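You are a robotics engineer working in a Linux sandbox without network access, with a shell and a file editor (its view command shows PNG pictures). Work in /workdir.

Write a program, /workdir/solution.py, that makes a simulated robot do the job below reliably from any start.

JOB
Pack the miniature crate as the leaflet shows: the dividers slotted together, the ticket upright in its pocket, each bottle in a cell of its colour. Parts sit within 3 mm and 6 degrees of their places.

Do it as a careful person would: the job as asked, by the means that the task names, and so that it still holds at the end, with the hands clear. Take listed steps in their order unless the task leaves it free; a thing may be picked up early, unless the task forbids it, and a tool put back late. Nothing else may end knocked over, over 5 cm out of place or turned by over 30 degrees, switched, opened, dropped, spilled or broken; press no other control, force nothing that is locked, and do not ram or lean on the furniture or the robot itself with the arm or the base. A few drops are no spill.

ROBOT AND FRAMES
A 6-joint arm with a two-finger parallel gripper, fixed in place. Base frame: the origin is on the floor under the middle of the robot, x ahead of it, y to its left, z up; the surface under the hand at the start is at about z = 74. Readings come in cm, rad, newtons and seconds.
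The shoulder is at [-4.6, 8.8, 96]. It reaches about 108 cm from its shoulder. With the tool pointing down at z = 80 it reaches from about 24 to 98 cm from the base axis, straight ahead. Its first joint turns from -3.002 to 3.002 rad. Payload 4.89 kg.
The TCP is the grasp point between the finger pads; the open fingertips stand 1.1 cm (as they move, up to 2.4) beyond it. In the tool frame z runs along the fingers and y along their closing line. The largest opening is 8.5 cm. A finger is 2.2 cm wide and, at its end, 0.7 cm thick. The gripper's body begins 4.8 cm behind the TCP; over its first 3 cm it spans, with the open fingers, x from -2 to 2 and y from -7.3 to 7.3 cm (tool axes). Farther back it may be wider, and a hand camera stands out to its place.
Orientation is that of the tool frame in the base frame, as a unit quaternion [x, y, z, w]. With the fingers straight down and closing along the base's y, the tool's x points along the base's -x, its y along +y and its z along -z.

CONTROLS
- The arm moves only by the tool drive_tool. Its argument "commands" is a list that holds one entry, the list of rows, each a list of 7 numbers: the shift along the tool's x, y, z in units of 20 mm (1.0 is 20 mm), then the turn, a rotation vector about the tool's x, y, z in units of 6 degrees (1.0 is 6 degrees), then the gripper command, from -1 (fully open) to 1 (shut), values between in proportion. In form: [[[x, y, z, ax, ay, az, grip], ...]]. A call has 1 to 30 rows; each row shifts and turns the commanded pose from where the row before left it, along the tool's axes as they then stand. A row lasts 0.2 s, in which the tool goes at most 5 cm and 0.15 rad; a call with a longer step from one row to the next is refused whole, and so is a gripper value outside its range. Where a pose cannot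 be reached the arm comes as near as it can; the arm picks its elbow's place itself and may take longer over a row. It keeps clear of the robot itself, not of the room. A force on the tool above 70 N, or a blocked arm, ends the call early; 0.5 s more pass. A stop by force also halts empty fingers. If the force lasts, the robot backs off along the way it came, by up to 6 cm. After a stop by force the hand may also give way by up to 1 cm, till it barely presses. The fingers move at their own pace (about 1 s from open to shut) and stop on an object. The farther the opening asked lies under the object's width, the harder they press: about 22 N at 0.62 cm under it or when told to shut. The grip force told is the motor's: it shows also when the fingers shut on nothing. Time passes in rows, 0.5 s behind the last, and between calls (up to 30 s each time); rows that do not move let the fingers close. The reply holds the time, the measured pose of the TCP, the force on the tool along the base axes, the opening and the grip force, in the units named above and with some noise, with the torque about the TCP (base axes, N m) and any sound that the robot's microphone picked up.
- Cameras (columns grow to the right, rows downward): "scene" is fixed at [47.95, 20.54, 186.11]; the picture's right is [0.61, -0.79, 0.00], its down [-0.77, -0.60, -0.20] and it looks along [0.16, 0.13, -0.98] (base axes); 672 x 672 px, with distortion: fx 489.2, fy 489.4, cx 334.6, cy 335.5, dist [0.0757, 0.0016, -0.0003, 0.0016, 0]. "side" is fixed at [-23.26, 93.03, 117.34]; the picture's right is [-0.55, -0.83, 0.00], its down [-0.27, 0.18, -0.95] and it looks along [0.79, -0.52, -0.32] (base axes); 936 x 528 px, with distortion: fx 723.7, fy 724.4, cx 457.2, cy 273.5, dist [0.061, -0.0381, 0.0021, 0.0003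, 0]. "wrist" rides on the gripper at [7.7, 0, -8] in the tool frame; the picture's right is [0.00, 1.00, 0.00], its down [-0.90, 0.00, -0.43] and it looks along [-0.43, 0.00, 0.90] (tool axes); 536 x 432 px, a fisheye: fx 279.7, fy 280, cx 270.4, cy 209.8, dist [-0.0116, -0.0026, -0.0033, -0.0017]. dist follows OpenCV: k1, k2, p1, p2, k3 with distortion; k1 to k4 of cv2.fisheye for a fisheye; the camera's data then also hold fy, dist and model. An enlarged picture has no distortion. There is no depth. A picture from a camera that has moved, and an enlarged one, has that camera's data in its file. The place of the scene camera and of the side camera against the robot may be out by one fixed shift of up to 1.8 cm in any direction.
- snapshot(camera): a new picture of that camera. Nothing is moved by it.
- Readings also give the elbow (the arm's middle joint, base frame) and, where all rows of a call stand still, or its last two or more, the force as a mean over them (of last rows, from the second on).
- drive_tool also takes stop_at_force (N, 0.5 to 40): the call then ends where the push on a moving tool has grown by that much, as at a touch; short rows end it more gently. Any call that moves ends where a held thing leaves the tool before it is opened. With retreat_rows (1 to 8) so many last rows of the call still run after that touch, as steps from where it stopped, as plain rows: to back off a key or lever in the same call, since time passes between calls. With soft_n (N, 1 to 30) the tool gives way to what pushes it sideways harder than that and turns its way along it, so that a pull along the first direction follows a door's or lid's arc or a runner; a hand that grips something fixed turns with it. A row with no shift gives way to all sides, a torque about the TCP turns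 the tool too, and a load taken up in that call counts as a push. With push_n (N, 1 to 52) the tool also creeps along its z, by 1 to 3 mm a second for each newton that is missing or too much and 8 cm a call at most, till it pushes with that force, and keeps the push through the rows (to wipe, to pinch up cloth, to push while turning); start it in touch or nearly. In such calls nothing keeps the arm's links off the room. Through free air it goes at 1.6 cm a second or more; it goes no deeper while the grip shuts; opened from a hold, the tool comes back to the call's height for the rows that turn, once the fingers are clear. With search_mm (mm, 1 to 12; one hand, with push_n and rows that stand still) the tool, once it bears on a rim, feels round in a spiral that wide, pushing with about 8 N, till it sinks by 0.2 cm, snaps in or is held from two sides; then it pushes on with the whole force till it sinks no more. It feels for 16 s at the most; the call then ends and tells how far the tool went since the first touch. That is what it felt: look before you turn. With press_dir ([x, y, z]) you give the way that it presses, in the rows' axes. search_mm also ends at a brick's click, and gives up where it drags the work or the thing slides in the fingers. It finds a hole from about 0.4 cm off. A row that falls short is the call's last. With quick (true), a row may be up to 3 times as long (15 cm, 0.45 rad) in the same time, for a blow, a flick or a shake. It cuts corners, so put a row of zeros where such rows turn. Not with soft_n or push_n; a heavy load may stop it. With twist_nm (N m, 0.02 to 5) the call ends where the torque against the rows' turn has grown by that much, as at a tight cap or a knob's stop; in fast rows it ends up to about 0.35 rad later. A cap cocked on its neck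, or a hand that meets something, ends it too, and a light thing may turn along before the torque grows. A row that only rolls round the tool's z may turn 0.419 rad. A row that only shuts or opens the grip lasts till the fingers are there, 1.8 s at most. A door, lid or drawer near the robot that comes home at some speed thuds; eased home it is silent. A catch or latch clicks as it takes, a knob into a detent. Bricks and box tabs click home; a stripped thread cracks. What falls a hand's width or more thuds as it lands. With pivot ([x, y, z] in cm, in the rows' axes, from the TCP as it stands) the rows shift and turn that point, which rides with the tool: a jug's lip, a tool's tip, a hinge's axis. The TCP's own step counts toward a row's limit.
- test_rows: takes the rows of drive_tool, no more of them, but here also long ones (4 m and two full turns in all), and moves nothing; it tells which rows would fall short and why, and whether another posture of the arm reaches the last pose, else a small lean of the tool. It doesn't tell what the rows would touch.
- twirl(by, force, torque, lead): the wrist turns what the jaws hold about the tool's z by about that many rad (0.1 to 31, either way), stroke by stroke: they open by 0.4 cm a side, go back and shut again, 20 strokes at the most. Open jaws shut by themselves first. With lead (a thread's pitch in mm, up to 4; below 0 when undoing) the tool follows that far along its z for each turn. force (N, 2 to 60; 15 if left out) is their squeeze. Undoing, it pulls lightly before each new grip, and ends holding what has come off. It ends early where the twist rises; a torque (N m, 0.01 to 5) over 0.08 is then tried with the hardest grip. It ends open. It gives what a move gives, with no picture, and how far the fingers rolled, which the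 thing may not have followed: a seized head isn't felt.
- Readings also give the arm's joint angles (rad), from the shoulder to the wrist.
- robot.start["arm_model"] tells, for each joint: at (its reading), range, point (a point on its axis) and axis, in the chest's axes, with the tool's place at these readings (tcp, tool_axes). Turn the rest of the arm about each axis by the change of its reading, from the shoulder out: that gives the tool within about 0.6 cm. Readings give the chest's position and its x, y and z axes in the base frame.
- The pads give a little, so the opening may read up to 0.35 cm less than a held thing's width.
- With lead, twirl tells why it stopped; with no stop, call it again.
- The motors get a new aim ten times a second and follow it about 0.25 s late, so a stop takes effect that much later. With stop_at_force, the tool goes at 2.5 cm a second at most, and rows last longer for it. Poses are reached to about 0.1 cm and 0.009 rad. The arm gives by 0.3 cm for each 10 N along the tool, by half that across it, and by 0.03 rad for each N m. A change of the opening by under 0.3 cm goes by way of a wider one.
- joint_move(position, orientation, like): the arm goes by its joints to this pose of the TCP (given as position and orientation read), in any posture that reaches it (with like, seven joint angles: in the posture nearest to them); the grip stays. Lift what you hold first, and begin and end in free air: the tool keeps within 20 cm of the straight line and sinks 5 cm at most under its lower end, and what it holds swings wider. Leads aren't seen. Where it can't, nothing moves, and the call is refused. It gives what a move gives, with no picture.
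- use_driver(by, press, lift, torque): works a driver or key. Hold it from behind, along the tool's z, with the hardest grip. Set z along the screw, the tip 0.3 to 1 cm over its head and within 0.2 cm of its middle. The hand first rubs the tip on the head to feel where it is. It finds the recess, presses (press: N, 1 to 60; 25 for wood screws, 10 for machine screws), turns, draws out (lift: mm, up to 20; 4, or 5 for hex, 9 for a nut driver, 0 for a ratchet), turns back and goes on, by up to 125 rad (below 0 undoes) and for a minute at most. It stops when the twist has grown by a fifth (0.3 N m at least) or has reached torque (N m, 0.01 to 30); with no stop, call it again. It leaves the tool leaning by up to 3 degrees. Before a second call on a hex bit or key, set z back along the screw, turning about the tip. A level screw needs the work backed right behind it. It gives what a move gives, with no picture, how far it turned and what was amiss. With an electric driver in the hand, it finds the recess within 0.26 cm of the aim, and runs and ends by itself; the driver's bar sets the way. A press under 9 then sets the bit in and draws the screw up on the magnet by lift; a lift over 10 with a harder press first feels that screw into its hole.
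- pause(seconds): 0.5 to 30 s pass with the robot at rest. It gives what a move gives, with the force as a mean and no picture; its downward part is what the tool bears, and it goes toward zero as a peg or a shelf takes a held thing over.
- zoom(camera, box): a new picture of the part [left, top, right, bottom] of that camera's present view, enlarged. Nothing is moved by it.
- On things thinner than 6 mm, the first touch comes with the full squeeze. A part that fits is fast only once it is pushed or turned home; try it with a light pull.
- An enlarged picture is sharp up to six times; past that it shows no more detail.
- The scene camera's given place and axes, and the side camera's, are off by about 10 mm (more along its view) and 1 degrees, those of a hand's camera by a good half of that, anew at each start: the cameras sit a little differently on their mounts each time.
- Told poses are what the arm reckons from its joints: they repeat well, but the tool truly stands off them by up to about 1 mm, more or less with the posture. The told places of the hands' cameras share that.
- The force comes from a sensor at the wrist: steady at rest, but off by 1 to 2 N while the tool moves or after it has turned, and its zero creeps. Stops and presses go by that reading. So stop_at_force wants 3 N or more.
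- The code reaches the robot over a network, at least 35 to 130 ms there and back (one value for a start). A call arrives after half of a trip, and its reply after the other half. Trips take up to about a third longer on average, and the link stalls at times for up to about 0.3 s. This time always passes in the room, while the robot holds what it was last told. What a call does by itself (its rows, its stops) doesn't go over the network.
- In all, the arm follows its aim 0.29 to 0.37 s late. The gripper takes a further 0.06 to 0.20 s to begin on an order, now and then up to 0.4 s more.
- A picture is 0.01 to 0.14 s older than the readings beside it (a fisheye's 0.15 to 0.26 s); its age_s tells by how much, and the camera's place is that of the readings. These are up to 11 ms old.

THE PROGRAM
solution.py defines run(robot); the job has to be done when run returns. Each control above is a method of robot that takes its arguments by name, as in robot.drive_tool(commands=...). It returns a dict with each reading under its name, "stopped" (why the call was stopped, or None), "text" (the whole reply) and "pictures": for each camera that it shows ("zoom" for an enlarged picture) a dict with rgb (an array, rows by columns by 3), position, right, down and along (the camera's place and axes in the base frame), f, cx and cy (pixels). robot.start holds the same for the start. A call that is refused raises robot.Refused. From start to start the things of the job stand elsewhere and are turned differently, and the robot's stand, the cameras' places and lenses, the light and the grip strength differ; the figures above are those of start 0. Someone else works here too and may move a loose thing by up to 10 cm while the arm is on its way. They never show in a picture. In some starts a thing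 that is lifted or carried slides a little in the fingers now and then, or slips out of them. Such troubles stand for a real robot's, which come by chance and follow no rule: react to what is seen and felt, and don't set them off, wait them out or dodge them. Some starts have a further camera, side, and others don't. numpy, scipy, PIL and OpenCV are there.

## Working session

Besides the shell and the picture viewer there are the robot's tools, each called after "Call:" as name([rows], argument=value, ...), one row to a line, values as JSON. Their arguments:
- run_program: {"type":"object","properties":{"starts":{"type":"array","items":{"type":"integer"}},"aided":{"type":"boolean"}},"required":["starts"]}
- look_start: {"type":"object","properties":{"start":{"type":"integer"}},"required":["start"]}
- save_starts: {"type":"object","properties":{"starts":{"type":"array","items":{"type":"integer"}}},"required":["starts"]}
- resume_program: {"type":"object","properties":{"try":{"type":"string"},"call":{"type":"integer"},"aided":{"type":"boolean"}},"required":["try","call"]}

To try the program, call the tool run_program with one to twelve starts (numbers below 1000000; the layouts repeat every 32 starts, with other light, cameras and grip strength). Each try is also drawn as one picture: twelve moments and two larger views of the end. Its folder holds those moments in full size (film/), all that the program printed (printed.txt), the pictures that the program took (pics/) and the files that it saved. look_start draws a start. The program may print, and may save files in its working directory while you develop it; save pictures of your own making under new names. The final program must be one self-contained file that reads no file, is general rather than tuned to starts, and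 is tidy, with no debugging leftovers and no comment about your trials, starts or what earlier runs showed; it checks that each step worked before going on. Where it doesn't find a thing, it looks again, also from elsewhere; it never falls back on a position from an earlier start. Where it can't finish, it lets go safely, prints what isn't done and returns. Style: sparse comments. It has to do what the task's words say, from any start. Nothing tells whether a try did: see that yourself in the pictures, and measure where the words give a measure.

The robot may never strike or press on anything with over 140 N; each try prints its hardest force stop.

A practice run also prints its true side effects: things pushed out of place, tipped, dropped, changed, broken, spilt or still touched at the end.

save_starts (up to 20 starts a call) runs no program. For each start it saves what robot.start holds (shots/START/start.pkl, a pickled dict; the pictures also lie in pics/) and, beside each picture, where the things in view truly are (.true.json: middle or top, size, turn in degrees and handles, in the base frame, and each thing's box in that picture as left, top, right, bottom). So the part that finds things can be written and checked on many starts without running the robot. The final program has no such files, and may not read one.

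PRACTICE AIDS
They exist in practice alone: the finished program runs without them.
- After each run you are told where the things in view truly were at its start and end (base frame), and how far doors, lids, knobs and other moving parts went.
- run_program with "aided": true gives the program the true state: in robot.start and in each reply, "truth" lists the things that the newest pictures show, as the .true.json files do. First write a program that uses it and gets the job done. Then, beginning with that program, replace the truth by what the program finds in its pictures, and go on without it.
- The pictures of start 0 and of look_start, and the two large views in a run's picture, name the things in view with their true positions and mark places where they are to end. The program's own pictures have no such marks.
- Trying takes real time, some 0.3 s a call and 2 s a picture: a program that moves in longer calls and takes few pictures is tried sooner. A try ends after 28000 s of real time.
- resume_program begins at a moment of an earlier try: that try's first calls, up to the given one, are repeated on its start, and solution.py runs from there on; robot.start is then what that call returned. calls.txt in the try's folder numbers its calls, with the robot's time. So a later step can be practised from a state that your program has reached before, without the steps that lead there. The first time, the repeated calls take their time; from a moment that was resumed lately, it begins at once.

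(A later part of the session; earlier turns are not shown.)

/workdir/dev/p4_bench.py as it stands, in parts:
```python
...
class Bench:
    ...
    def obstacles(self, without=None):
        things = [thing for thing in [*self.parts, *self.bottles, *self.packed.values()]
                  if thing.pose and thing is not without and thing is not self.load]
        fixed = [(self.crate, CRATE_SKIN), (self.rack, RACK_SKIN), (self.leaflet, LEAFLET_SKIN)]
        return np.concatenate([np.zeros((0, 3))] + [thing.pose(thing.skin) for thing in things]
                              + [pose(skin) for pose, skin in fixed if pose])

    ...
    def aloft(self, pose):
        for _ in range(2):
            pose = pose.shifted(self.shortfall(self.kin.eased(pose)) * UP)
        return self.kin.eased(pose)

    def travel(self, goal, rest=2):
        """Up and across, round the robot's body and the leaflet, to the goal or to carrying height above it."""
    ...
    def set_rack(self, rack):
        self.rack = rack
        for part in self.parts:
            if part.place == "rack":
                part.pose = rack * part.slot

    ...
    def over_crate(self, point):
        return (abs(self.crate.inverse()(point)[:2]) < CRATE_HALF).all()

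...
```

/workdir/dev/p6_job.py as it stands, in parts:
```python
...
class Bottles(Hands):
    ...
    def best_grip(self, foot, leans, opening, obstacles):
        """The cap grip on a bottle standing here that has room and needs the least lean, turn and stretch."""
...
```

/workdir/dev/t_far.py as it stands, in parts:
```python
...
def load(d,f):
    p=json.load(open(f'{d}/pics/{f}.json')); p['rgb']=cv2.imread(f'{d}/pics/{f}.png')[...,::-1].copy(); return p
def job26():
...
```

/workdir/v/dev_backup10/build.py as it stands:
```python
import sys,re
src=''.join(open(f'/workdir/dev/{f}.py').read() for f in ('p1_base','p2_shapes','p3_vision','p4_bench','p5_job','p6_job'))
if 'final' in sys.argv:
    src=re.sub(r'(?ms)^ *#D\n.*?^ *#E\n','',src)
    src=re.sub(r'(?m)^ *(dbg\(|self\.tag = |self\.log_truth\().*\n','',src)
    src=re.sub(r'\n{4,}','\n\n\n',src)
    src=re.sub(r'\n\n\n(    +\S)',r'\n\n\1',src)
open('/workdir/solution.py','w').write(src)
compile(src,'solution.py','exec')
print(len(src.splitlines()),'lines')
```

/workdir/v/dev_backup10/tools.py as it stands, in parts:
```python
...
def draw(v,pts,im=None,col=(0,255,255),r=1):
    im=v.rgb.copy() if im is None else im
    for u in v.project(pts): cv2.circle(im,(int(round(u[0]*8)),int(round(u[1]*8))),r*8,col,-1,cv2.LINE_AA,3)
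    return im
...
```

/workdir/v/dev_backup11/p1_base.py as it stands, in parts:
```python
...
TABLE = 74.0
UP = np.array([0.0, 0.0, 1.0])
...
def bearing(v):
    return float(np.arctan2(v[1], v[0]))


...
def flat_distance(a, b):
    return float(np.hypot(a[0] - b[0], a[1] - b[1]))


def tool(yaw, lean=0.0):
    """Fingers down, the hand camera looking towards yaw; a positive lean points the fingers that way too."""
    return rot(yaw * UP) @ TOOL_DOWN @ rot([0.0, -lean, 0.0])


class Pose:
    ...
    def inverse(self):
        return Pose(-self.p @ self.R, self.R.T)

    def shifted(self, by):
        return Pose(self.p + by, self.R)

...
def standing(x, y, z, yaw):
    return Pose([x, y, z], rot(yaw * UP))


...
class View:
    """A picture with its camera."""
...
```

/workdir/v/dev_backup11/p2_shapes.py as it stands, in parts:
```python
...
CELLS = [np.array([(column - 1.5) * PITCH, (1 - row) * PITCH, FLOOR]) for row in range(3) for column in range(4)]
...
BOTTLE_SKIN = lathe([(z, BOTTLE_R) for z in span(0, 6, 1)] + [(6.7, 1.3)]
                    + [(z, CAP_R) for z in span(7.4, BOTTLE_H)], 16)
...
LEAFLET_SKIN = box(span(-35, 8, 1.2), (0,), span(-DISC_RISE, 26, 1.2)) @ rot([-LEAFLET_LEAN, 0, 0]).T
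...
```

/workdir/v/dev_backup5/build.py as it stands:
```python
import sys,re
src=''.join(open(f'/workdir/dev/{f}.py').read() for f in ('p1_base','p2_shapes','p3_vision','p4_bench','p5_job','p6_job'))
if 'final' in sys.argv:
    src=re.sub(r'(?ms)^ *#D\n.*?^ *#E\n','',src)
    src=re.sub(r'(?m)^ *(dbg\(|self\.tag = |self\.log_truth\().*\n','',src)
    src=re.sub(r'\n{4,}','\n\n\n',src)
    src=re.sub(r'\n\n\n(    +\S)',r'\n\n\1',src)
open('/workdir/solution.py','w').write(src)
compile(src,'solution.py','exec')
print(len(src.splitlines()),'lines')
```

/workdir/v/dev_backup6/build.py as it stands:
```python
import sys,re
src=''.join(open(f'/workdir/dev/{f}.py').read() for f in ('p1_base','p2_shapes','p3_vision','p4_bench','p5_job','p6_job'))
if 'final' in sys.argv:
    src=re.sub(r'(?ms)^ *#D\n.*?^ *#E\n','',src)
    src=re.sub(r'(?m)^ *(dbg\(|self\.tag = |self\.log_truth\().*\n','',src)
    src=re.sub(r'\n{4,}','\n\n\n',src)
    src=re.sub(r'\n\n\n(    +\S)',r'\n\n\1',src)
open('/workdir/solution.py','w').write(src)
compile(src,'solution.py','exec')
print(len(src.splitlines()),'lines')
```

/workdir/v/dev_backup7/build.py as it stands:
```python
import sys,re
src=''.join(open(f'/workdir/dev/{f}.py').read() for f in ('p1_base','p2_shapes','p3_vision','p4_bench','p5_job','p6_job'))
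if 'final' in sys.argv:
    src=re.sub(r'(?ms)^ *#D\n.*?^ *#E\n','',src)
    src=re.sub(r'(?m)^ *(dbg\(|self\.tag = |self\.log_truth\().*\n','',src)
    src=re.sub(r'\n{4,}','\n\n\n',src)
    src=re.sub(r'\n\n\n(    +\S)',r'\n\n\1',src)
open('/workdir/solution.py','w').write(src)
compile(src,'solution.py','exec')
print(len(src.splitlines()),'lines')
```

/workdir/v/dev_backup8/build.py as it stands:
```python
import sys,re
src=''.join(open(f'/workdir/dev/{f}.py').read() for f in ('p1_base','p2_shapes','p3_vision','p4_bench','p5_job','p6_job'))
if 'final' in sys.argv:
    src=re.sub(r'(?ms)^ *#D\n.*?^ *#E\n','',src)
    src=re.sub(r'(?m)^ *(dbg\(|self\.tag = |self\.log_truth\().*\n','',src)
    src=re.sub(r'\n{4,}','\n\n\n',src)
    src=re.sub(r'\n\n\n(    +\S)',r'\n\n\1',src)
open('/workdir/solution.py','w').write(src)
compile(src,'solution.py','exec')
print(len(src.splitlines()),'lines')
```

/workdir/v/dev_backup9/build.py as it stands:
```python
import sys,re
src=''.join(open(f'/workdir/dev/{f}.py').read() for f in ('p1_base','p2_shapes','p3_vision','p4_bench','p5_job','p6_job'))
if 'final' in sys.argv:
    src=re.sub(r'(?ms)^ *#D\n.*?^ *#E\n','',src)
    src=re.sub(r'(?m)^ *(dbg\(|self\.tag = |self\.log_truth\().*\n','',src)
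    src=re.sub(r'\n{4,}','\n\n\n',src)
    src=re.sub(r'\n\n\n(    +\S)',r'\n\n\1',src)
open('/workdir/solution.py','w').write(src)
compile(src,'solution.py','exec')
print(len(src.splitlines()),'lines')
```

```bash
cd /workdir/dev; cat > t_far4.py <<'E'
from t_far import *
job=job26(); d='/workdir/runs/049_start26'
v=View(load(d,'037_zoom')); print(v.rgb.shape)
im=draw(v,job.leaflet(LEAFLET_SKIN)); cv2.imwrite('/workdir/v/t.png',im[...,::-1])
E
python3 t_far4.py; python3 build.py
```

```text
(672, 672, 3)
2006 lines
```

View /workdir/v/t.png

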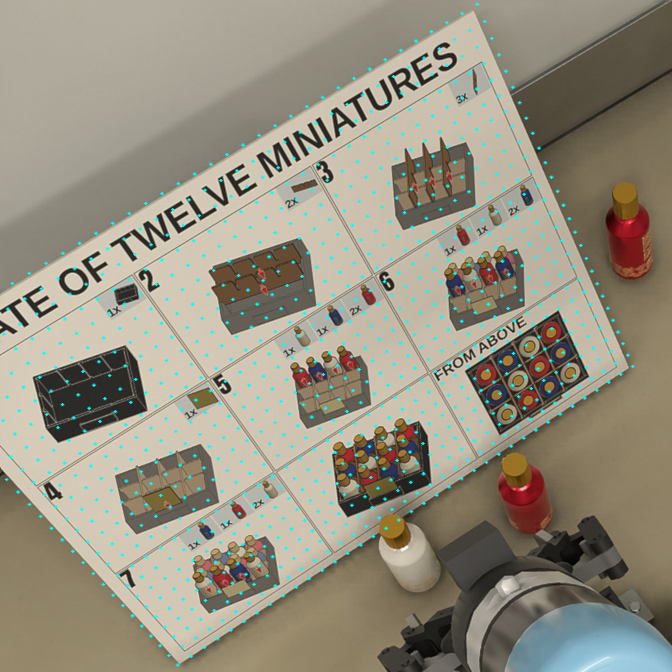

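Call:
run_program(starts=[26,19], aided=true)

```text
start 26: the program ran to its end; ended at 718 s after 412 calls; force stops 0; side effects: none; picture: runs/052_start26/film.png
truly, at the start (base frame, cm): long divider middle [37.5, 80.2, 77.6], turned -34.0 degrees; long divider middle [39.8, 83.5, 77.6], turned -34.0 degrees; short divider middle [30.8, 70.3, 77.6], turned -34.0 degrees; short divider middle [33.0, 73.6, 77.6], turned -34.0 degrees; short divider middle [35.3, 76.9, 77.6], turned -34.0 degrees; batch ticket middle [28.6, 67.0, 77.9], turned -34.0 degrees; round red miniature middle [64.8, 25.9, 78.9], turned -143.0 degrees; round blue miniature middle [71.7, 43.6, 78.9], turned 107.0 degrees; round white miniature middle [41.6, 40.6, 78.9], turned 132.0 degrees; round red miniature middle [91.9, 65.4, 78.9], turned -18.0 degrees; round blue miniature middle [60.4, 52.7, 78.9], turned -46.0 degrees; round white miniature middle [81.3, 33.1, 78.9], turned -27.0 degrees; round red miniature middle [66.6, 35.0, 78.9], turned -106.0 degrees; round blue miniature middle [93.4, 47.7, 78.9], turned -45.0 degrees; round white miniature middle [62.4, 76.7, 78.9], turned -170.0 degrees; round red miniature middle [68.6, 69.1, 78.9], turned 103.0 degrees
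truly, at the end (base frame, cm): long divider middle [49.8, 61.1, 77.4], turned -45.0 degrees; long divider middle [52.7, 64.0, 77.4], turned -45.0 degrees; short divider middle [48.3, 65.5, 77.4], turned -136.0 degrees; short divider middle [54.1, 59.7, 77.4], turned -135.0 degrees; short divider middle [51.2, 62.6, 77.4], turned -135.0 degrees; batch ticket middle [46.3, 57.6, 78.7], turned -46.0 degrees; round red miniature middle [49.8, 69.9, 79.3], turned -113.0 degrees; round blue miniature middle [47.0, 67.0, 79.3], turned 77.0 degrees; round white miniature middle [49.8, 64.2, 79.3], turned 162.0 degrees; round red miniature middle [58.3, 61.2, 79.3], turned 42.0 degrees; round blue miniature middle [52.5, 66.9, 79.3], turned -31.0 degrees; round white miniature middle [52.7, 55.5, 79.3], turned 3.0 degrees; round red miniature middle [46.8, 61.2, 79.3], turned -26.0 degrees; round blue miniature middle [49.7, 58.4, 79.3], turned 0.0 degrees; round white miniature middle [55.6, 63.9, 79.3], turned 156.0 degrees; round red miniature middle [52.6, 61.2, 79.3], turned 107.0 degrees
Trying again: it slipped out of the fingers.
Trying again: it slipped out of the fingers.
The crate is packed.

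start 19: the program ran to its end; ended at 698 s after 392 calls; force stops 0; side effects: none; picture: runs/052_start19/film.png
truly, at the start (base frame, cm): long divider middle [42.8, 80.5, 77.6], turned -33.0 degrees; long divider middle [45.0, 83.9, 77.6], turned -33.0 degrees; short divider middle [36.3, 70.4, 77.6], turned -33.0 degrees; short divider middle [38.5, 73.8, 77.6], turned -33.0 degrees; short divider middle [40.6, 77.2, 77.6], turned -33.0 degrees; batch ticket middle [34.2, 67.1, 77.9], turned -33.0 degrees; round red miniature middle [96.6, 53.7, 78.9], turned 92.0 degrees; round blue miniature middle [70.4, 43.9, 78.9], turned -32.0 degrees; round white miniature middle [62.4, 66.4, 78.9], turned -24.0 degrees; round red miniature middle [83.2, 42.4, 78.9], turned -46.0 degrees; round blue miniature middle [66.0, 71.0, 78.9], turned -49.0 degrees; round white miniature middle [51.0, 34.5, 78.9], turned 149.0 degrees; round red miniature middle [72.5, 53.0, 78.9], turned 179.0 degrees; round blue miniature middle [73.1, 37.0, 78.9], turned -121.0 degrees; round white miniature middle [47.1, 40.4, 78.9], turned -110.0 degrees; round red miniature middle [83.3, 26.4, 78.9], turned 127.0 degrees
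truly, at the end (base frame, cm): long divider middle [53.4, 57.6, 77.4], turned -44.0 degrees; long divider middle [56.3, 60.5, 77.4], turned -45.0 degrees; short divider middle [51.9, 61.9, 77.4], turned -134.0 degrees; short divider middle [57.8, 56.2, 77.4], turned -135.0 degrees; short divider middle [54.9, 59.1, 77.4], turned -135.0 degrees; batch ticket middle [50.1, 54.2, 78.7], turned -45.0 degrees; round red miniature middle [56.3, 57.8, 79.3], turned 137.0 degrees; round blue miniature middle [50.6, 63.5, 79.3], turned 13.0 degrees; round white miniature middle [59.3, 60.5, 79.3], turned -24.0 degrees; round red miniature middle [62.1, 57.8, 79.3], turned -31.0 degrees; round blue miniature middle [56.5, 63.4, 79.3], turned -64.0 degrees; round white miniature middle [47.6, 60.6, 79.3], turned 150.0 degrees; round red miniature middle [53.3, 66.3, 79.3], turned -167.0 degrees; round blue miniature middle [59.2, 54.8, 79.3], turned -106.0 degrees; round white miniature middle [53.5, 60.5, 79.3], turned -110.0 degrees; round red miniature middle [50.4, 57.7, 79.3], turned -144.0 degrees
The crate is packed.
```

```bash
cd /workdir/runs; for d in 052_start26 052_start19; do f=$(find $d -name log.txt); head -45 $d/calls.txt | awk '{printf "%s", substr($4,1,1)}'; echo; grep -n -E "^(NOTE|MISHAP)|plan" $f; done; tail -42 $(find 052_start26 -name log.txt) | cut -c1-200
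```

```text
sdsdzdzdzdzdzdszzsdzzdzdddddzdddddddddddddddd
28:plan ['red', 'blue', 'white', 'red', 'blue', 'white', 'red', 'blue', 'white', 'red', 'blue', 'white'] [13.6 25.1  4.2] -43.913249373333684
36:plan long divider [-0.    0.   -0.63] lean 0.0 tilt [0. 0. 0.]
42:plan long divider [-0.    0.   -0.63] lean 0.0 tilt [0. 0. 0.]
88:plan long divider [-0.    0.   -0.63] lean 0.0 tilt [0. 0. 0.]
94:plan long divider [-0.    0.   -0.63] lean 0.0 tilt [0. 0. 0.]
140:plan short divider [-0.    0.   -0.63] lean 0.0 tilt [0. 0. 0.]
146:plan short divider [-0.    0.   -0.63] lean 0.0 tilt [0. 0. 0.]
216:plan short divider [-0.    0.   -0.63] lean 0.0 tilt [0. 0. 0.]
222:plan short divider [-0.    0.   -0.63] lean 0.0 tilt [0. 0. 0.]
280:plan short divider [-0.    0.   -0.63] lean 0.0 tilt [0. 0. 0.]
286:plan short divider [-0.    0.   -0.63] lean 0.0 tilt [0. 0. 0.]
344:plan ticket [-1.55  0.    0.27] lean 0.0 tilt [0. 0. 0.]
350:plan ticket [-1.55  0.    0.27] lean 0.0 tilt [0. 0. 0.]
405:MISHAP it slipped out of the fingers call 213
419:NOTE stray 0.17
420:NOTE strays False 0
434:MISHAP it slipped out of the fingers call 227
448:NOTE stray 0.17
449:NOTE strays False 0
sdsdzdzdzdzdzdszzsdzzdzdddddzdddddddddddddddd
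28:plan ['red', 'blue', 'white', 'red', 'blue', 'white', 'red', 'blue', 'white', 'red', 'blue', 'white'] [11.9 25.7  4.2] -44.25233710729296
36:plan long divider [-0.    0.   -0.63] lean 0.0 tilt [ 0.07 -0.    0.  ]
42:plan long divider [-0.    0.   -0.63] lean 0.0 tilt [ 0.07 -0.    0.  ]
114:plan long divider [-0.    0.   -0.63] lean 0.0 tilt [0. 0. 0.]
120:plan long divider [-0.    0.   -0.63] lean 0.0 tilt [0. 0. 0.]
166:plan short divider [-0.    0.   -0.63] lean 0.0 tilt [0. 0. 0.]
172:plan short divider [-0.    0.   -0.63] lean 0.0 tilt [0. 0. 0.]
230:plan short divider [-0.    0.   -0.63] lean 0.0 tilt [0. 0. 0.]
236:plan short divider [-0.    0.   -0.63] lean 0.0 tilt [0. 0. 0.]
294:plan short divider [-0.    0.   -0.63] lean 0.0 tilt [0. 0. 0.]
300:plan short divider [-0.    0.   -0.63] lean 0.0 tilt [0. 0. 0.]
358:plan ticket [-1.55  0.    0.27] lean 0.0 tilt [0. 0. 0.]
364:plan ticket [-1.55  0.    0.27] lean 0.0 tilt [0. 0. 0.]
move [49.66 57.66 88.39] miss [-0.05 -0.03  0.03] [-0.002  0.005  0.005] F [ -0.7  -0.3  -0.1   5.  -10.   -5. ] w 2.75 0.0 t 678.2   
move [49.66 57.66 91.39] miss [-0.08 -0.02 -0.01] [-0.002  0.005  0.005] F [-0.6 -0.5 -0.3  7.  -8.  -5. ] w 6.05 0.1 t 679.5   
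  pic 63 wrist bottle placed call 390
    truth round blue miniature [49.7, 58.4, 79.3] off [ 0.05  0.17 -0.  ] yaw 0.0 tilt 0
route 0 3.0
move [81.12 33.02 89.67] miss [ 0.04  0.01 -0.13] [ 0.006 -0.003 -0.002] F [ -2.5  -0.3   0.4   3.  -39.    2. ] w 6.05 0.1 t 682.9   
  pic 64 wrist bottle hover call 392
bottles seen 1 known 1 packed 11
fit [0.03 0.07 0.   0.   0.   0.  ] 0.93 moved [-0.   0.1  0. ]
    truth round white miniature [81.3, 33.1, 78.9] off [0.18 0.   0.  ] yaw -27.0 tilt 0
move [81.12 33.1  87.69] miss [ 0.04 -0.05 -0.04] [-0.001  0.002 -0.002] F [ -2.2   0.2   0.2  -2.  -30.    0. ] w 3.64 0.0 t 684.3   
move [81.12 33.1  84.09] miss [-0.02  0.02 -0.05] [-0.001  0.002 -0.002] F [-0.2 -0.4  0.3  2.  -4.  -1. ] w 3.64 0.1 t 686.5  6 
fingers 0 -> 1.96 24.1 F [-0.4 -0.6  0.4  7.  -7.  -1. ] t 687.8   HELD round white miniature [0.02 0.09 5.13] tilt 0 z [74.0, 83.8]
route 0 3.0
move [52.51 55.33 96.83] miss [ 0.01  0.13 -0.04] [0.007 0.004 0.006] F [ 0.8 -0.3 -0.6 10.  13.   0. ] w 1.96 23.7 t 693.2    HELD round white miniature [0.11 0.11 5.09] tilt 0 z [86.8, 96.6]
move [52.51 55.33 92.43] miss [ 0.03  0.06 -0.04] [-0.003 -0.003 -0.003] F [ -0.8   0.3  -0.5  -7.  -12.    1. ] w 1.96 24.0 t 695.7  8  HELD round white miniature [0.02 0.04 5.09] tilt 1 z [82.4, 92.
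move [52.51 55.33 92.43] miss [ 0.02  0.06 -0.03] [-0.003 -0.003 -0.003] F [ -0.9   0.3  -0.6  -4.  -14.    1. ] w 1.96 23.9 t 697.0    HELD round white miniature [0.02 0.05 5.1 ] tilt 1 z [82.4, 92.2
move [52.51 55.33 89.03] miss [ 0.05  0.06 -0.02] [-0.002  0.004  0.007] F [ 0.1  0.4 -0.4 -7.   2.  -1. ] w 1.96 23.9 t 700.4  5  HELD round white miniature [0.08 0.02 5.11] tilt 0 z [79.0, 88.8]
move [52.51 55.33 84.28] miss [0.06 0.04 0.12] [-0.     0.003  0.006] F [ 0.  -1.  -0.2 14.   1.   0. ] w 1.96 24.3 t 703.6 stopped in row 11: the force on the tool changed by as much as was ask 6  HE
gap -0.029978054255906272
fingers 2.7 -> 2.75 0.1 F [ 0.  -0.8  0.1 12.   0.  -1. ] t 704.8  
move [52.51 55.33 88.4 ] miss [0.04 0.01 0.  ] [-0.     0.005  0.006] F [ 0.3 -0.3 -0.6  5.   3.   0. ] w 2.75 0.0 t 706.5   
move [52.51 55.33 91.4 ] miss [ 0.01  0.01 -0.02] [-0.002  0.004  0.006] F [ 0.2 -0.3  0.3  2.   1.   0. ] w 6.05 0.1 t 707.7   
  pic 65 wrist bottle placed call 404
    truth round white miniature [52.7, 55.5, 79.3] off [ 0.16  0.17 -0.  ] yaw 3.0 tilt 0
route 0 3.0
move [55.31 58.36 89.98] miss [0.03 0.02 0.06] [ 0.002 -0.001  0.004] F [ 2.  -0.9 -0.1 13.  24.   1. ] w 8.51 0.0 t 710.7   
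  pic 66 wrist audit call 406
crate refit [-0.003 -0.012  0.     0.     0.    -0.001] 0.7 49
route 0 3.0
move [53.16 62.87 89.98] miss [-0.01 -0.04 -0.04] [ 0.002 -0.001  0.003] F [ 2.2 -0.8 -0.2 14.  28.   1. ] w 8.51 0.2 t 712.2   
  pic 67 wrist audit call 408
crate refit [-0.012  0.005  0.     0.     0.    -0.   ] 0.91 102
route 0 3.0
move [52.07 54.54 89.98] miss [0.05 0.03 0.02] [ 0.002  0.001 -0.008] F [ 2.2 -1.6 -0.2 10.  36.   4. ] w 8.51 0.0 t 713.8   
  pic 68 wrist audit call 410
crate refit [ 0.023 -0.015  0.     0.     0.     0.   ] 0.95 53
seated ticket [ 0.038 -0.226 -0.022  0.    -0.013 -0.001] 1.0 1.0
    truth batch ticket [46.3, 57.6, 78.7] off [ 0.07 -0.12  0.  ] yaw -46.0 tilt 2
move [52.1  54.56 89.99] miss [ 0.01  0.02 -0.  ] [ 0.001  0.001 -0.004] F [ 2.8 -1.  -0.4 12.  36.   2. ] w 8.51 0.1 t 714.8   
route 0 3.0
move [ 28.86  35.65 101.61] miss [-0.04  0.03 -0.09] [-0.002 -0.004  0.002] F [ 3.9 -1.5  0.4 12.  46.   2. ] w 8.51 0.0 t 717.9   
```

```bash
cd /workdir/runs; f=$(find 052_start26 -name log.txt); n=$(grep -n "91.9, 65.4" $f | tail -1 | cut -d: -f1); sed -n "$((n-7)),$((n+18))p" $f | cut -c1-230; cat ../dev/x_inject.py; cat ../dev/x_move.py | head -40
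```

```text
    truth round white miniature [55.7, 63.9, 79.3] off [ 0.25 -0.12 -0.  ] yaw 156.0 tilt 0
route 3 1.0
move [72.28 62.65 90.53] miss [ 0.01 -0.09  0.01] [0.001 0.003 0.007] F [ -4.9   2.7  -1.3 -16.  -54.  -48. ] w 6.05 0.1 t 455.0   
move [91.24 64.9  89.82] miss [ 0.05 -0.14 -0.1 ] [ 0.    -0.004  0.   ] F [ -5.9   4.4  -2.    4.  -53.  -95. ] w 6.05 0.0 t 460.3   
  pic 48 wrist bottle hover call 280
bottles seen 1 known 9 packed 3
fit [-0.07 -0.06  0.    0.    0.    0.  ] 0.74 moved [-0.4 -0.3  0. ]
    truth round red miniature [91.9, 65.4, 78.9] off [ 0.18 -0.    0.  ] yaw -18.0 tilt 0
move [90.88 64.56 87.23] miss [-0.01 -0.    0.03] [-0.    -0.002  0.001] F [ -6.8   3.3  -2.4   4.  -59.  -85. ] w 3.64 0.0 t 461.7   
move [90.88 64.56 83.63] miss [-0.02 -0.06 -0.01] [ 0.001 -0.002  0.002] F [-0.2  0.1  0.   1.  -3.  -4. ] w 3.64 0.1 t 463.9  6 
fingers 0 -> 1.96 23.5 F [ 0.   0.2 -0.3  0.  -2.  -3. ] t 465.4   HELD round red miniature [-2.84  0.11  3.97] tilt 0 z [74.0, 83.8]
route 0 3.0
move [58.7  59.92 96.65] miss [-0.07  0.08 -0.06] [-0.004  0.002  0.   ] F [ 1.6 -1.2 -0.5  6.  12.  18. ] w 1.96 23.8 t 470.5    HELD round red miniature [-2.94  0.08  3.85] tilt 0 z [87.0, 96.8]
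move [58.7  59.92 91.99] miss [-0.02 -0.08 -0.01] [-0.004  0.002  0.   ] F [-0.4 -0.1 -0.5 -1.  -5.  -1. ] w 1.96 24.0 t 473.1  8  HELD round red miniature [-2.89  0.05  3.9 ] tilt 0 z [82.4, 92.2]
move [58.7  59.92 91.99] miss [-0.03 -0.07 -0.  ] [-0.004  0.002  0.   ] F [-0.3 -0.2 -0.4  1.  -4.  -2. ] w 1.96 23.8 t 474.4    HELD round red miniature [-2.91  0.05  3.89] tilt 0 z [82.4, 92.2]
move [58.7  59.92 88.59] miss [-0.03  0.    0.01] [-0.004  0.002  0.   ] F [ 0.  -0.2 -0.7 -2.   0.  -1. ] w 1.96 23.9 t 477.9  5  HELD round red miniature [-2.9   0.06  3.92] tilt 0 z [79.0, 88.8]
move [58.7  59.92 83.84] miss [-0.1   0.03  0.16] [-0.004  0.002  0.   ] F [ 0.4  0.3  0.7 -3.  -1.   4. ] w 1.96 24.1 t 480.9 stopped in row 11: the force on the tool changed by as much as was ask 6  HELD round red miniature [-2.
gap 0.011918790554560132
fingers 2.7 -> 2.72 0.1 F [-0.   0.   0.2  2.  -4.   0. ] t 482.6  
move [58.7  59.92 88.  ] miss [-0.13 -0.01 -0.01] [-0.     0.005  0.007] F [ 0.3  0.2 -0.7  5.   5.   5. ] w 2.75 0.0 t 484.2   
move [58.7  59.92 91.  ] miss [-0.1   0.03  0.01] [0.002 0.003 0.006] F [ 0.2 -0.5  0.2  4.  -2.   1. ] w 6.05 0.0 t 485.5   
  pic 49 wrist bottle placed call 292
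    truth round red miniature [58.3, 61.2, 79.3] off [-0.05  0.08 -0.  ] yaw 42.0 tilt 0
route 0 3.0
move [72.17 43.59 89.67] miss [ 0.09 -0.01  0.04] [-0.002  0.004 -0.005] F [ -1.7   0.2   0.6 -12.  -27.    2. ] w 6.05 0.1 t 488.5   
  pic 50 wrist bottle hover call 294
SALT = 4
PLATES, BOTTLES = 2, 2
class Job(Job):
    def __init__(self, robot):
        super().__init__(robot)
        self.rng = rng = np.random.default_rng(int(robot.start['position'][0] * 100) % 9973 + 10000 * SALT)
        self.todo = {self.parts[i]: (0 if rng.random() < 0.7 else rng.random(), 0) for i in rng.choice(6, PLATES, replace=False)}
        self.todo.update({int(c): (rng.choice([0, rng.random(), 0.93, 1.0]), rng.choice([0, 0.35, 0.35])) for c in rng.choice(12, BOTTLES, replace=False)})

    def inject(self, key, seat):
        if key in self.todo:
            f, tilt = self.todo.pop(key)
            a, b = self.aloft(self.arm.aim), self.aloft(seat * self.held.inverse())
            if f:
                path = self.arm.path([b], 1.0, a)
                self.travel(path[int(f * (len(path) - 1))])
            else:
                self.arm.move(a, step=3)
            if tilt:
                self.arm.move(self.kin.eased(Pose(self.arm.aim.p, rot(tilt * heading(self.rng.random() * 6.3)) @ self.arm.aim.R)), rest=1)
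            print('INJECT', self.load.name, round(f, 2), tilt, 'call', self.robot.calls)
            dbg('NOTE INJECT', self.load.name, round(f, 2), tilt, 'call', self.robot.calls)
            self.arm.fingers(self.arm.width + 0.8)
            raise Slipped('injected')

    def check_held_plate(self, seat, slack):
        self.inject(self.load, seat)
        return super().check_held_plate(seat, slack)

    def lower_into_cell(self, seat):
        self.inject(len(self.packed), seat)
        return super().lower_into_cell(seat)
class Job(Job):
    def __init__(self, robot):
        super().__init__(robot)
        self.rng = rng = np.random.default_rng(int(robot.start['position'][0] * 100) % 9973 + 77)
        self.early = set(map(int, rng.choice(12, 4, replace=False)))
        self.late = set(map(int, rng.choice(12, 3, replace=False)))
        self.racks = {self.parts[i]: k for k, i in enumerate(rng.choice(6, 2, replace=False))}

    def sight_bottle(self, bottle):
        if len(self.packed) in self.early:
            self.early.remove(len(self.packed))
            for _ in range(50):
                by = self.rng.uniform(3, 10) * heading(self.rng.random() * 6.3)
                if cdist([bottle.middle + by], self.obstacles(bottle)).min() > 4 and flat_distance(bottle.middle + by, self.kin.foot) < 100 and not self.over_crate(bottle.middle + by, 4): break
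            dbg('NOTE INJECT early', by.round(1)); bottle.pose = bottle.pose.shifted(by)
        super().sight_bottle(bottle)
        if len(self.packed) in self.late:
            self.late.remove(len(self.packed))
            for _ in range(50):
                by = self.rng.uniform(0.5, 5) * heading(self.rng.random() * 6.3)
                if cdist([bottle.middle + by], self.obstacles(bottle)).min() > 4 and flat_distance(bottle.middle + by, self.kin.foot) < 100 and not self.over_crate(bottle.middle + by, 4): break
            dbg('NOTE INJECT late', by.round(1)); bottle.pose = bottle.pose.shifted(by)

    def pick_plate(self, part):
        if part in self.racks:
            k = self.racks.pop(part)
            by = (self.rng.uniform(0.5, 4.5) if k else self.rng.uniform(3.5, 10)) * unit(at_height(self.kin.foot - self.rack.p, 0)) @ rot(self.rng.uniform(-1.5, 1.5) * UP)
            turn = self.rng.uniform(-0.2, 0.2) * (self.rng.random() < 0.5)
            dbg('NOTE INJECT rack', part.name, by.round(1), round(turn, 2), self.rack.inverse()(self.rack.p + by).round(1))
            self.set_rack(self.rack.shifted(by) * standing(0, 0, 0, turn))
        return super().pick_plate(part)
```

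```bash
cd /workdir; md5sum solution.py v/final_1.py; ls runs | tail -4; diff -r dev v/dev_backup11 -q | grep differ
```

```text
8cf8300a1142de9eb927fa3a8de527d9  solution.py
0ad483e000bfd59e089885c0f3bad1ca  v/final_1.py
049_start31
051_start26
052_start19
052_start26
Files dev/p3_vision.py and v/dev_backup11/p3_vision.py differ
Files dev/p4_bench.py and v/dev_backup11/p4_bench.py differ
Files dev/p6_job.py and v/dev_backup11/p6_job.py differ
```

```bash
cd /workdir/dev; cat > t_cover.py <<'E'
from t_far import *
import collections
def things(s):
    th={}
    for c in ('scene','wrist','side'):
        try: T=json.load(open(f'/workdir/shots/{s}/pics/000_{c}.true.json'))['things']
        except: continue
        for t in T: th[(t['name'],tuple(t['centre']))]=t
    return th
job=job26(); b=job.bottles[0]; job.bottles=[b]
job.set_rack(standing(34.15,75.25,TABLE,np.radians(-34)))
moves=[]
def fake_move(*goals,**k):
    job.arm.aim=job.arm.pose=goals[-1]
job.arm.move=fake_move
shift=np.array(list(map(float,sys.argv[1:3]))+[0])
job.crate=job.front=job.crate.shifted(shift); job.leaflet=job.leaflet.shifted(shift); job.rack=job.rack.shifted(shift)
for part in job.parts: part.pose=job.crate*part.seat
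for k,p in job.packed.items(): p.pose=Pose(job.crate(CELLS[k]))
over=Pose(job.crate([0,0,17]),tool(job.crate.yaw+np.pi/2))
print('leaflet at',job.crate.inverse()(job.leaflet.p).round(1))
for y in np.arange(34,-28,-2.0):
    row=''
    for x in np.arange(-32,56,2.0):
        job.arm.aim=job.arm.pose=over; job.load=None
        b.pose=Pose(job.crate([x,y,0])); ob=job.obstacles(b)
        if cdist(b.pose(BOTTLE_SKIN[::5]),ob).min()<0.8 or job.over_crate(b.pose.p): row+='#'; continue
        l=job.leaflet.inverse()(b.pose.p)
        if -35<l[0]<8 and l[1]>-2.4: row+='#'; continue
        if flat_distance(b.pose.p,job.kin.foot)>110: row+=' '; continue
        lean,grip=job.best_grip(b.pose.p,CAP_LEANS,3.6,ob)
        if not grip: row+='X'; continue
        try:
            job.arm.opening=6.0
            job.travel(job.aloft(Pose(b.pose.p)*grip).shifted(2.5*UP))
            g=Pose(b.pose.p)*grip; job.arm.opening=3.6
            fake_move(g)
            foot=job.crate(CELLS[9]); _,pl=job.best_grip(foot,[lean],2.7,ob)
            job.load,job.held=b,grip.inverse()
            if pl: job.travel(standing(*foot,bearing(pl.R[:,1])-bearing(grip.R[:,1]))*grip)
            row+='n' if not pl else '.' if lean==0 else str(int(abs(np.degrees(lean))//10))
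        except Mishap as m: row+='B' if job.load is None else 'b'
    print('%4d'%y,row,flush=True)
E
(time python3 t_cover.py 0 0) > /tmp/c1.txt 2>&1 & (time python3 t_cover.py -14 -3) > /tmp/c2.txt 2>&1; wait; cat /tmp/c1.txt /tmp/c2.txt
```

```text
leaflet at [13.6 24.1  4.2]
  34       #####################                 
  32       #####################XXX5X            
  30       #####################XX555555XX       
  28      #######################X444444555XX    
  26   XXX#######################4334444444555XX 
  24 X5555########################333333344444455
  22 54444#######################2222222333344444
  20 44433######################11111222222333344
  18 43332222211111111110000000011111111122222333
  16 33222211111100000000000000000000011111122223
  14 22221111100000000...........0000000001111122
  12 211111000000......................0000001111
  10 111#####.............................0000011
   8 1########..############.................0000
   6 0########..############...................00
   4 0########.#############.....................
   2 ..#######..###########......................
   0 ..#######..###########......................
  -2 ..########.###########......................
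  -4 ..#####################.....................
  -6 ..########.############.....................
  -8 ...####################.....................
 -10 ...#######..................................
 -12 ...#######..................................
 -14 ...#######..................................
 -16 ...#######..................................
 -18 ............................................
 -20 ............................................
 -22 ............................................
 -24 ............................................
 -26 ............................................

real	1m58.760s
user	1m57.071s
sys	0m0.104s
leaflet at [13.6 24.1  4.2]
  34   XXXX#####################X4322222222233334
  32 XXXXXX#####################X4311111122222233
  30 X55XXX#####################X2111111111112222
  28 4544X#######################1000000001111112
  26 43335#######################....000000000111
  24 33223########################.........000000
  22 22211#######################.............000
  20 21111######################.................
  18 1110000.....................................
  16 11000.......................................
  14 000.........................................
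  12 00..........................................
  10 ...#####....................................
   8 .########..############.....................
   6 .########..############.....................
   4 .########.#############.....................
   2 ..#######..###########......................
   0 ..#######..###########......................
  -2 ..########.###########......................
  -4 ..#####################.....................
  -6 ..########.############.....................
  -8 ...####################.....................
 -10 ...#######..................................
 -12 ...#######..................................
 -14 ...#######..................................
 -16 ...#######..................................
 -18 ............................................
 -20 ............................................
 -22 ............................................
 -24 ............................................
 -26 ............................................

real	2m9.446s
user	2m8.792s
sys	0m0.087s
```

```bash
cd /workdir/dev; python3 build.py final; cd ..; awk 'length>120' solution.py | wc -l; grep -n -i -E "dbg|truth|open\(|pickle|#D|#E|tag" solution.py; diff v/final_1.py solution.py; cp solution.py v/final_2.py; md5sum solution.py; mkdir -p v/dev_backup12; cp dev/p*.py v/dev_backup12/
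```

```text
1880 lines
0
693,694c693,694
< def colourful_patch(view):
<     """The box round the places where red, blue, gold and paper lie close together: the leaflet's drawings."""
---
> def leaflet_boxes(view):
>     """Boxes round the places where red and paper lie close together, each followed by its overlapping quarters."""
699c699,702
<     return [(x, y, x + w, y + h) for x, y, w, h, _ in sorted(stats[1:], key=lambda s: -s[4])[:3]]
---
>     for x, y, w, h, _ in sorted(stats[1:], key=lambda s: -s[4])[:3]:
>         yield x, y, x + w, y + h
>         for v, u in itertools.product((0, 0.4), (0, 0.4)) if max(w, h) > 3 * size else ():
>             yield x + u * w, y + v * h, x + (u + 0.6) * w, y + (v + 0.6) * h
1072c1075
<                 for patch in colourful_patch(self.look(name)):
---
>                 for patch in leaflet_boxes(self.look(name)):
1659a1663,1665
> CAP_LEANS = np.radians([0, -8, 8, -16, 16, -24, 24, -32, -40, -46, -52, -56, -60])
> 
> 
1662,1663c1668,1669
<         R = tool(yaw, lean)
<         return Pose(np.array([0, 0, BOTTLE_H - 1.1]) - (fingertip(2 * CAP_R) - 1.0) * R[:, 2], R)
---
>         R, beyond = tool(yaw, lean), np.interp(abs(lean), (0.85, 1.05), (1.0, 0.6))
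>         return Pose(np.array([0, 0, BOTTLE_H - 1.1]) - (fingertip(2 * CAP_R) - beyond) * R[:, 2], R)
1666,1667c1672,1673
<         """The cap grip on a bottle standing here that is in reach, has room and needs the least lean and turn."""
<         roll, options = self.kin.solve(self.arm.aim)[1], []
---
>         """The cap grip on a bottle standing here that has room and needs the least lean, turn and stretch."""
>         now, options = self.kin.solve(self.arm.aim)[1], []
1671,1672c1677,1679
<             if self.kin.reaches(pose, pose.shifted(3 * UP)):
<                 options.append((abs(lean) + 0.15 * (lean > 0) + 0.04 * abs(self.kin.solve(pose)[1] - roll), lean, grip))
---
>             if self.kin.reaches(pose, pose.shifted(3 * UP), spare=0.15):
>                 _, roll, spare = self.kin.solve(pose)
>                 options.append((abs(lean) + 0.15 * (lean > 0) + 0.04 * abs(roll - now) + max(0, 1 - spare), lean, grip))
1694,1695c1701
<         leans = np.radians([0, -8, 8, -16, 16, -24, 24, -32, -40, -46, -52])
<         lean, grip = self.best_grip(bottle.pose.p, leans, opening, self.obstacles(bottle))
---
>         lean, grip = self.best_grip(bottle.pose.p, CAP_LEANS, opening, self.obstacles(bottle))
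1704c1710,1711
<             if upright:
---
>             grip = upright and self.best_grip(bottle.pose.p, CAP_LEANS, 3.6, self.obstacles(bottle))[1]
>             if grip:
1706c1713
<                 self.travel(self.aloft(Pose(bottle.pose.p) * self.grip_for(bottle)[1]).shifted(2.5 * UP))
---
>                 self.travel(self.aloft(Pose(bottle.pose.p) * grip).shifted(2.5 * UP))
1744a1752,1754
>     def stand_aside(self):
>         self.set_down([standing(0, 0, 0, yaw) for yaw in np.arange(12) * np.pi / 6])
> 
1758c1768
<             self.set_down([standing(0, 0, 0, yaw) for yaw in np.arange(12) * np.pi / 6])
---
>             self.stand_aside()
1792,1793d1801
<         if not placing:
<             raise Mishap("the hand has no room at the cell")
1794a1803,1805
>         if not placing:
>             self.stand_aside()
>             raise Mishap(f"the {bottle.name} needs another grip to reach its cell")
9c69be8e5a7e6ece65616ffa0e883e48  solution.py
```

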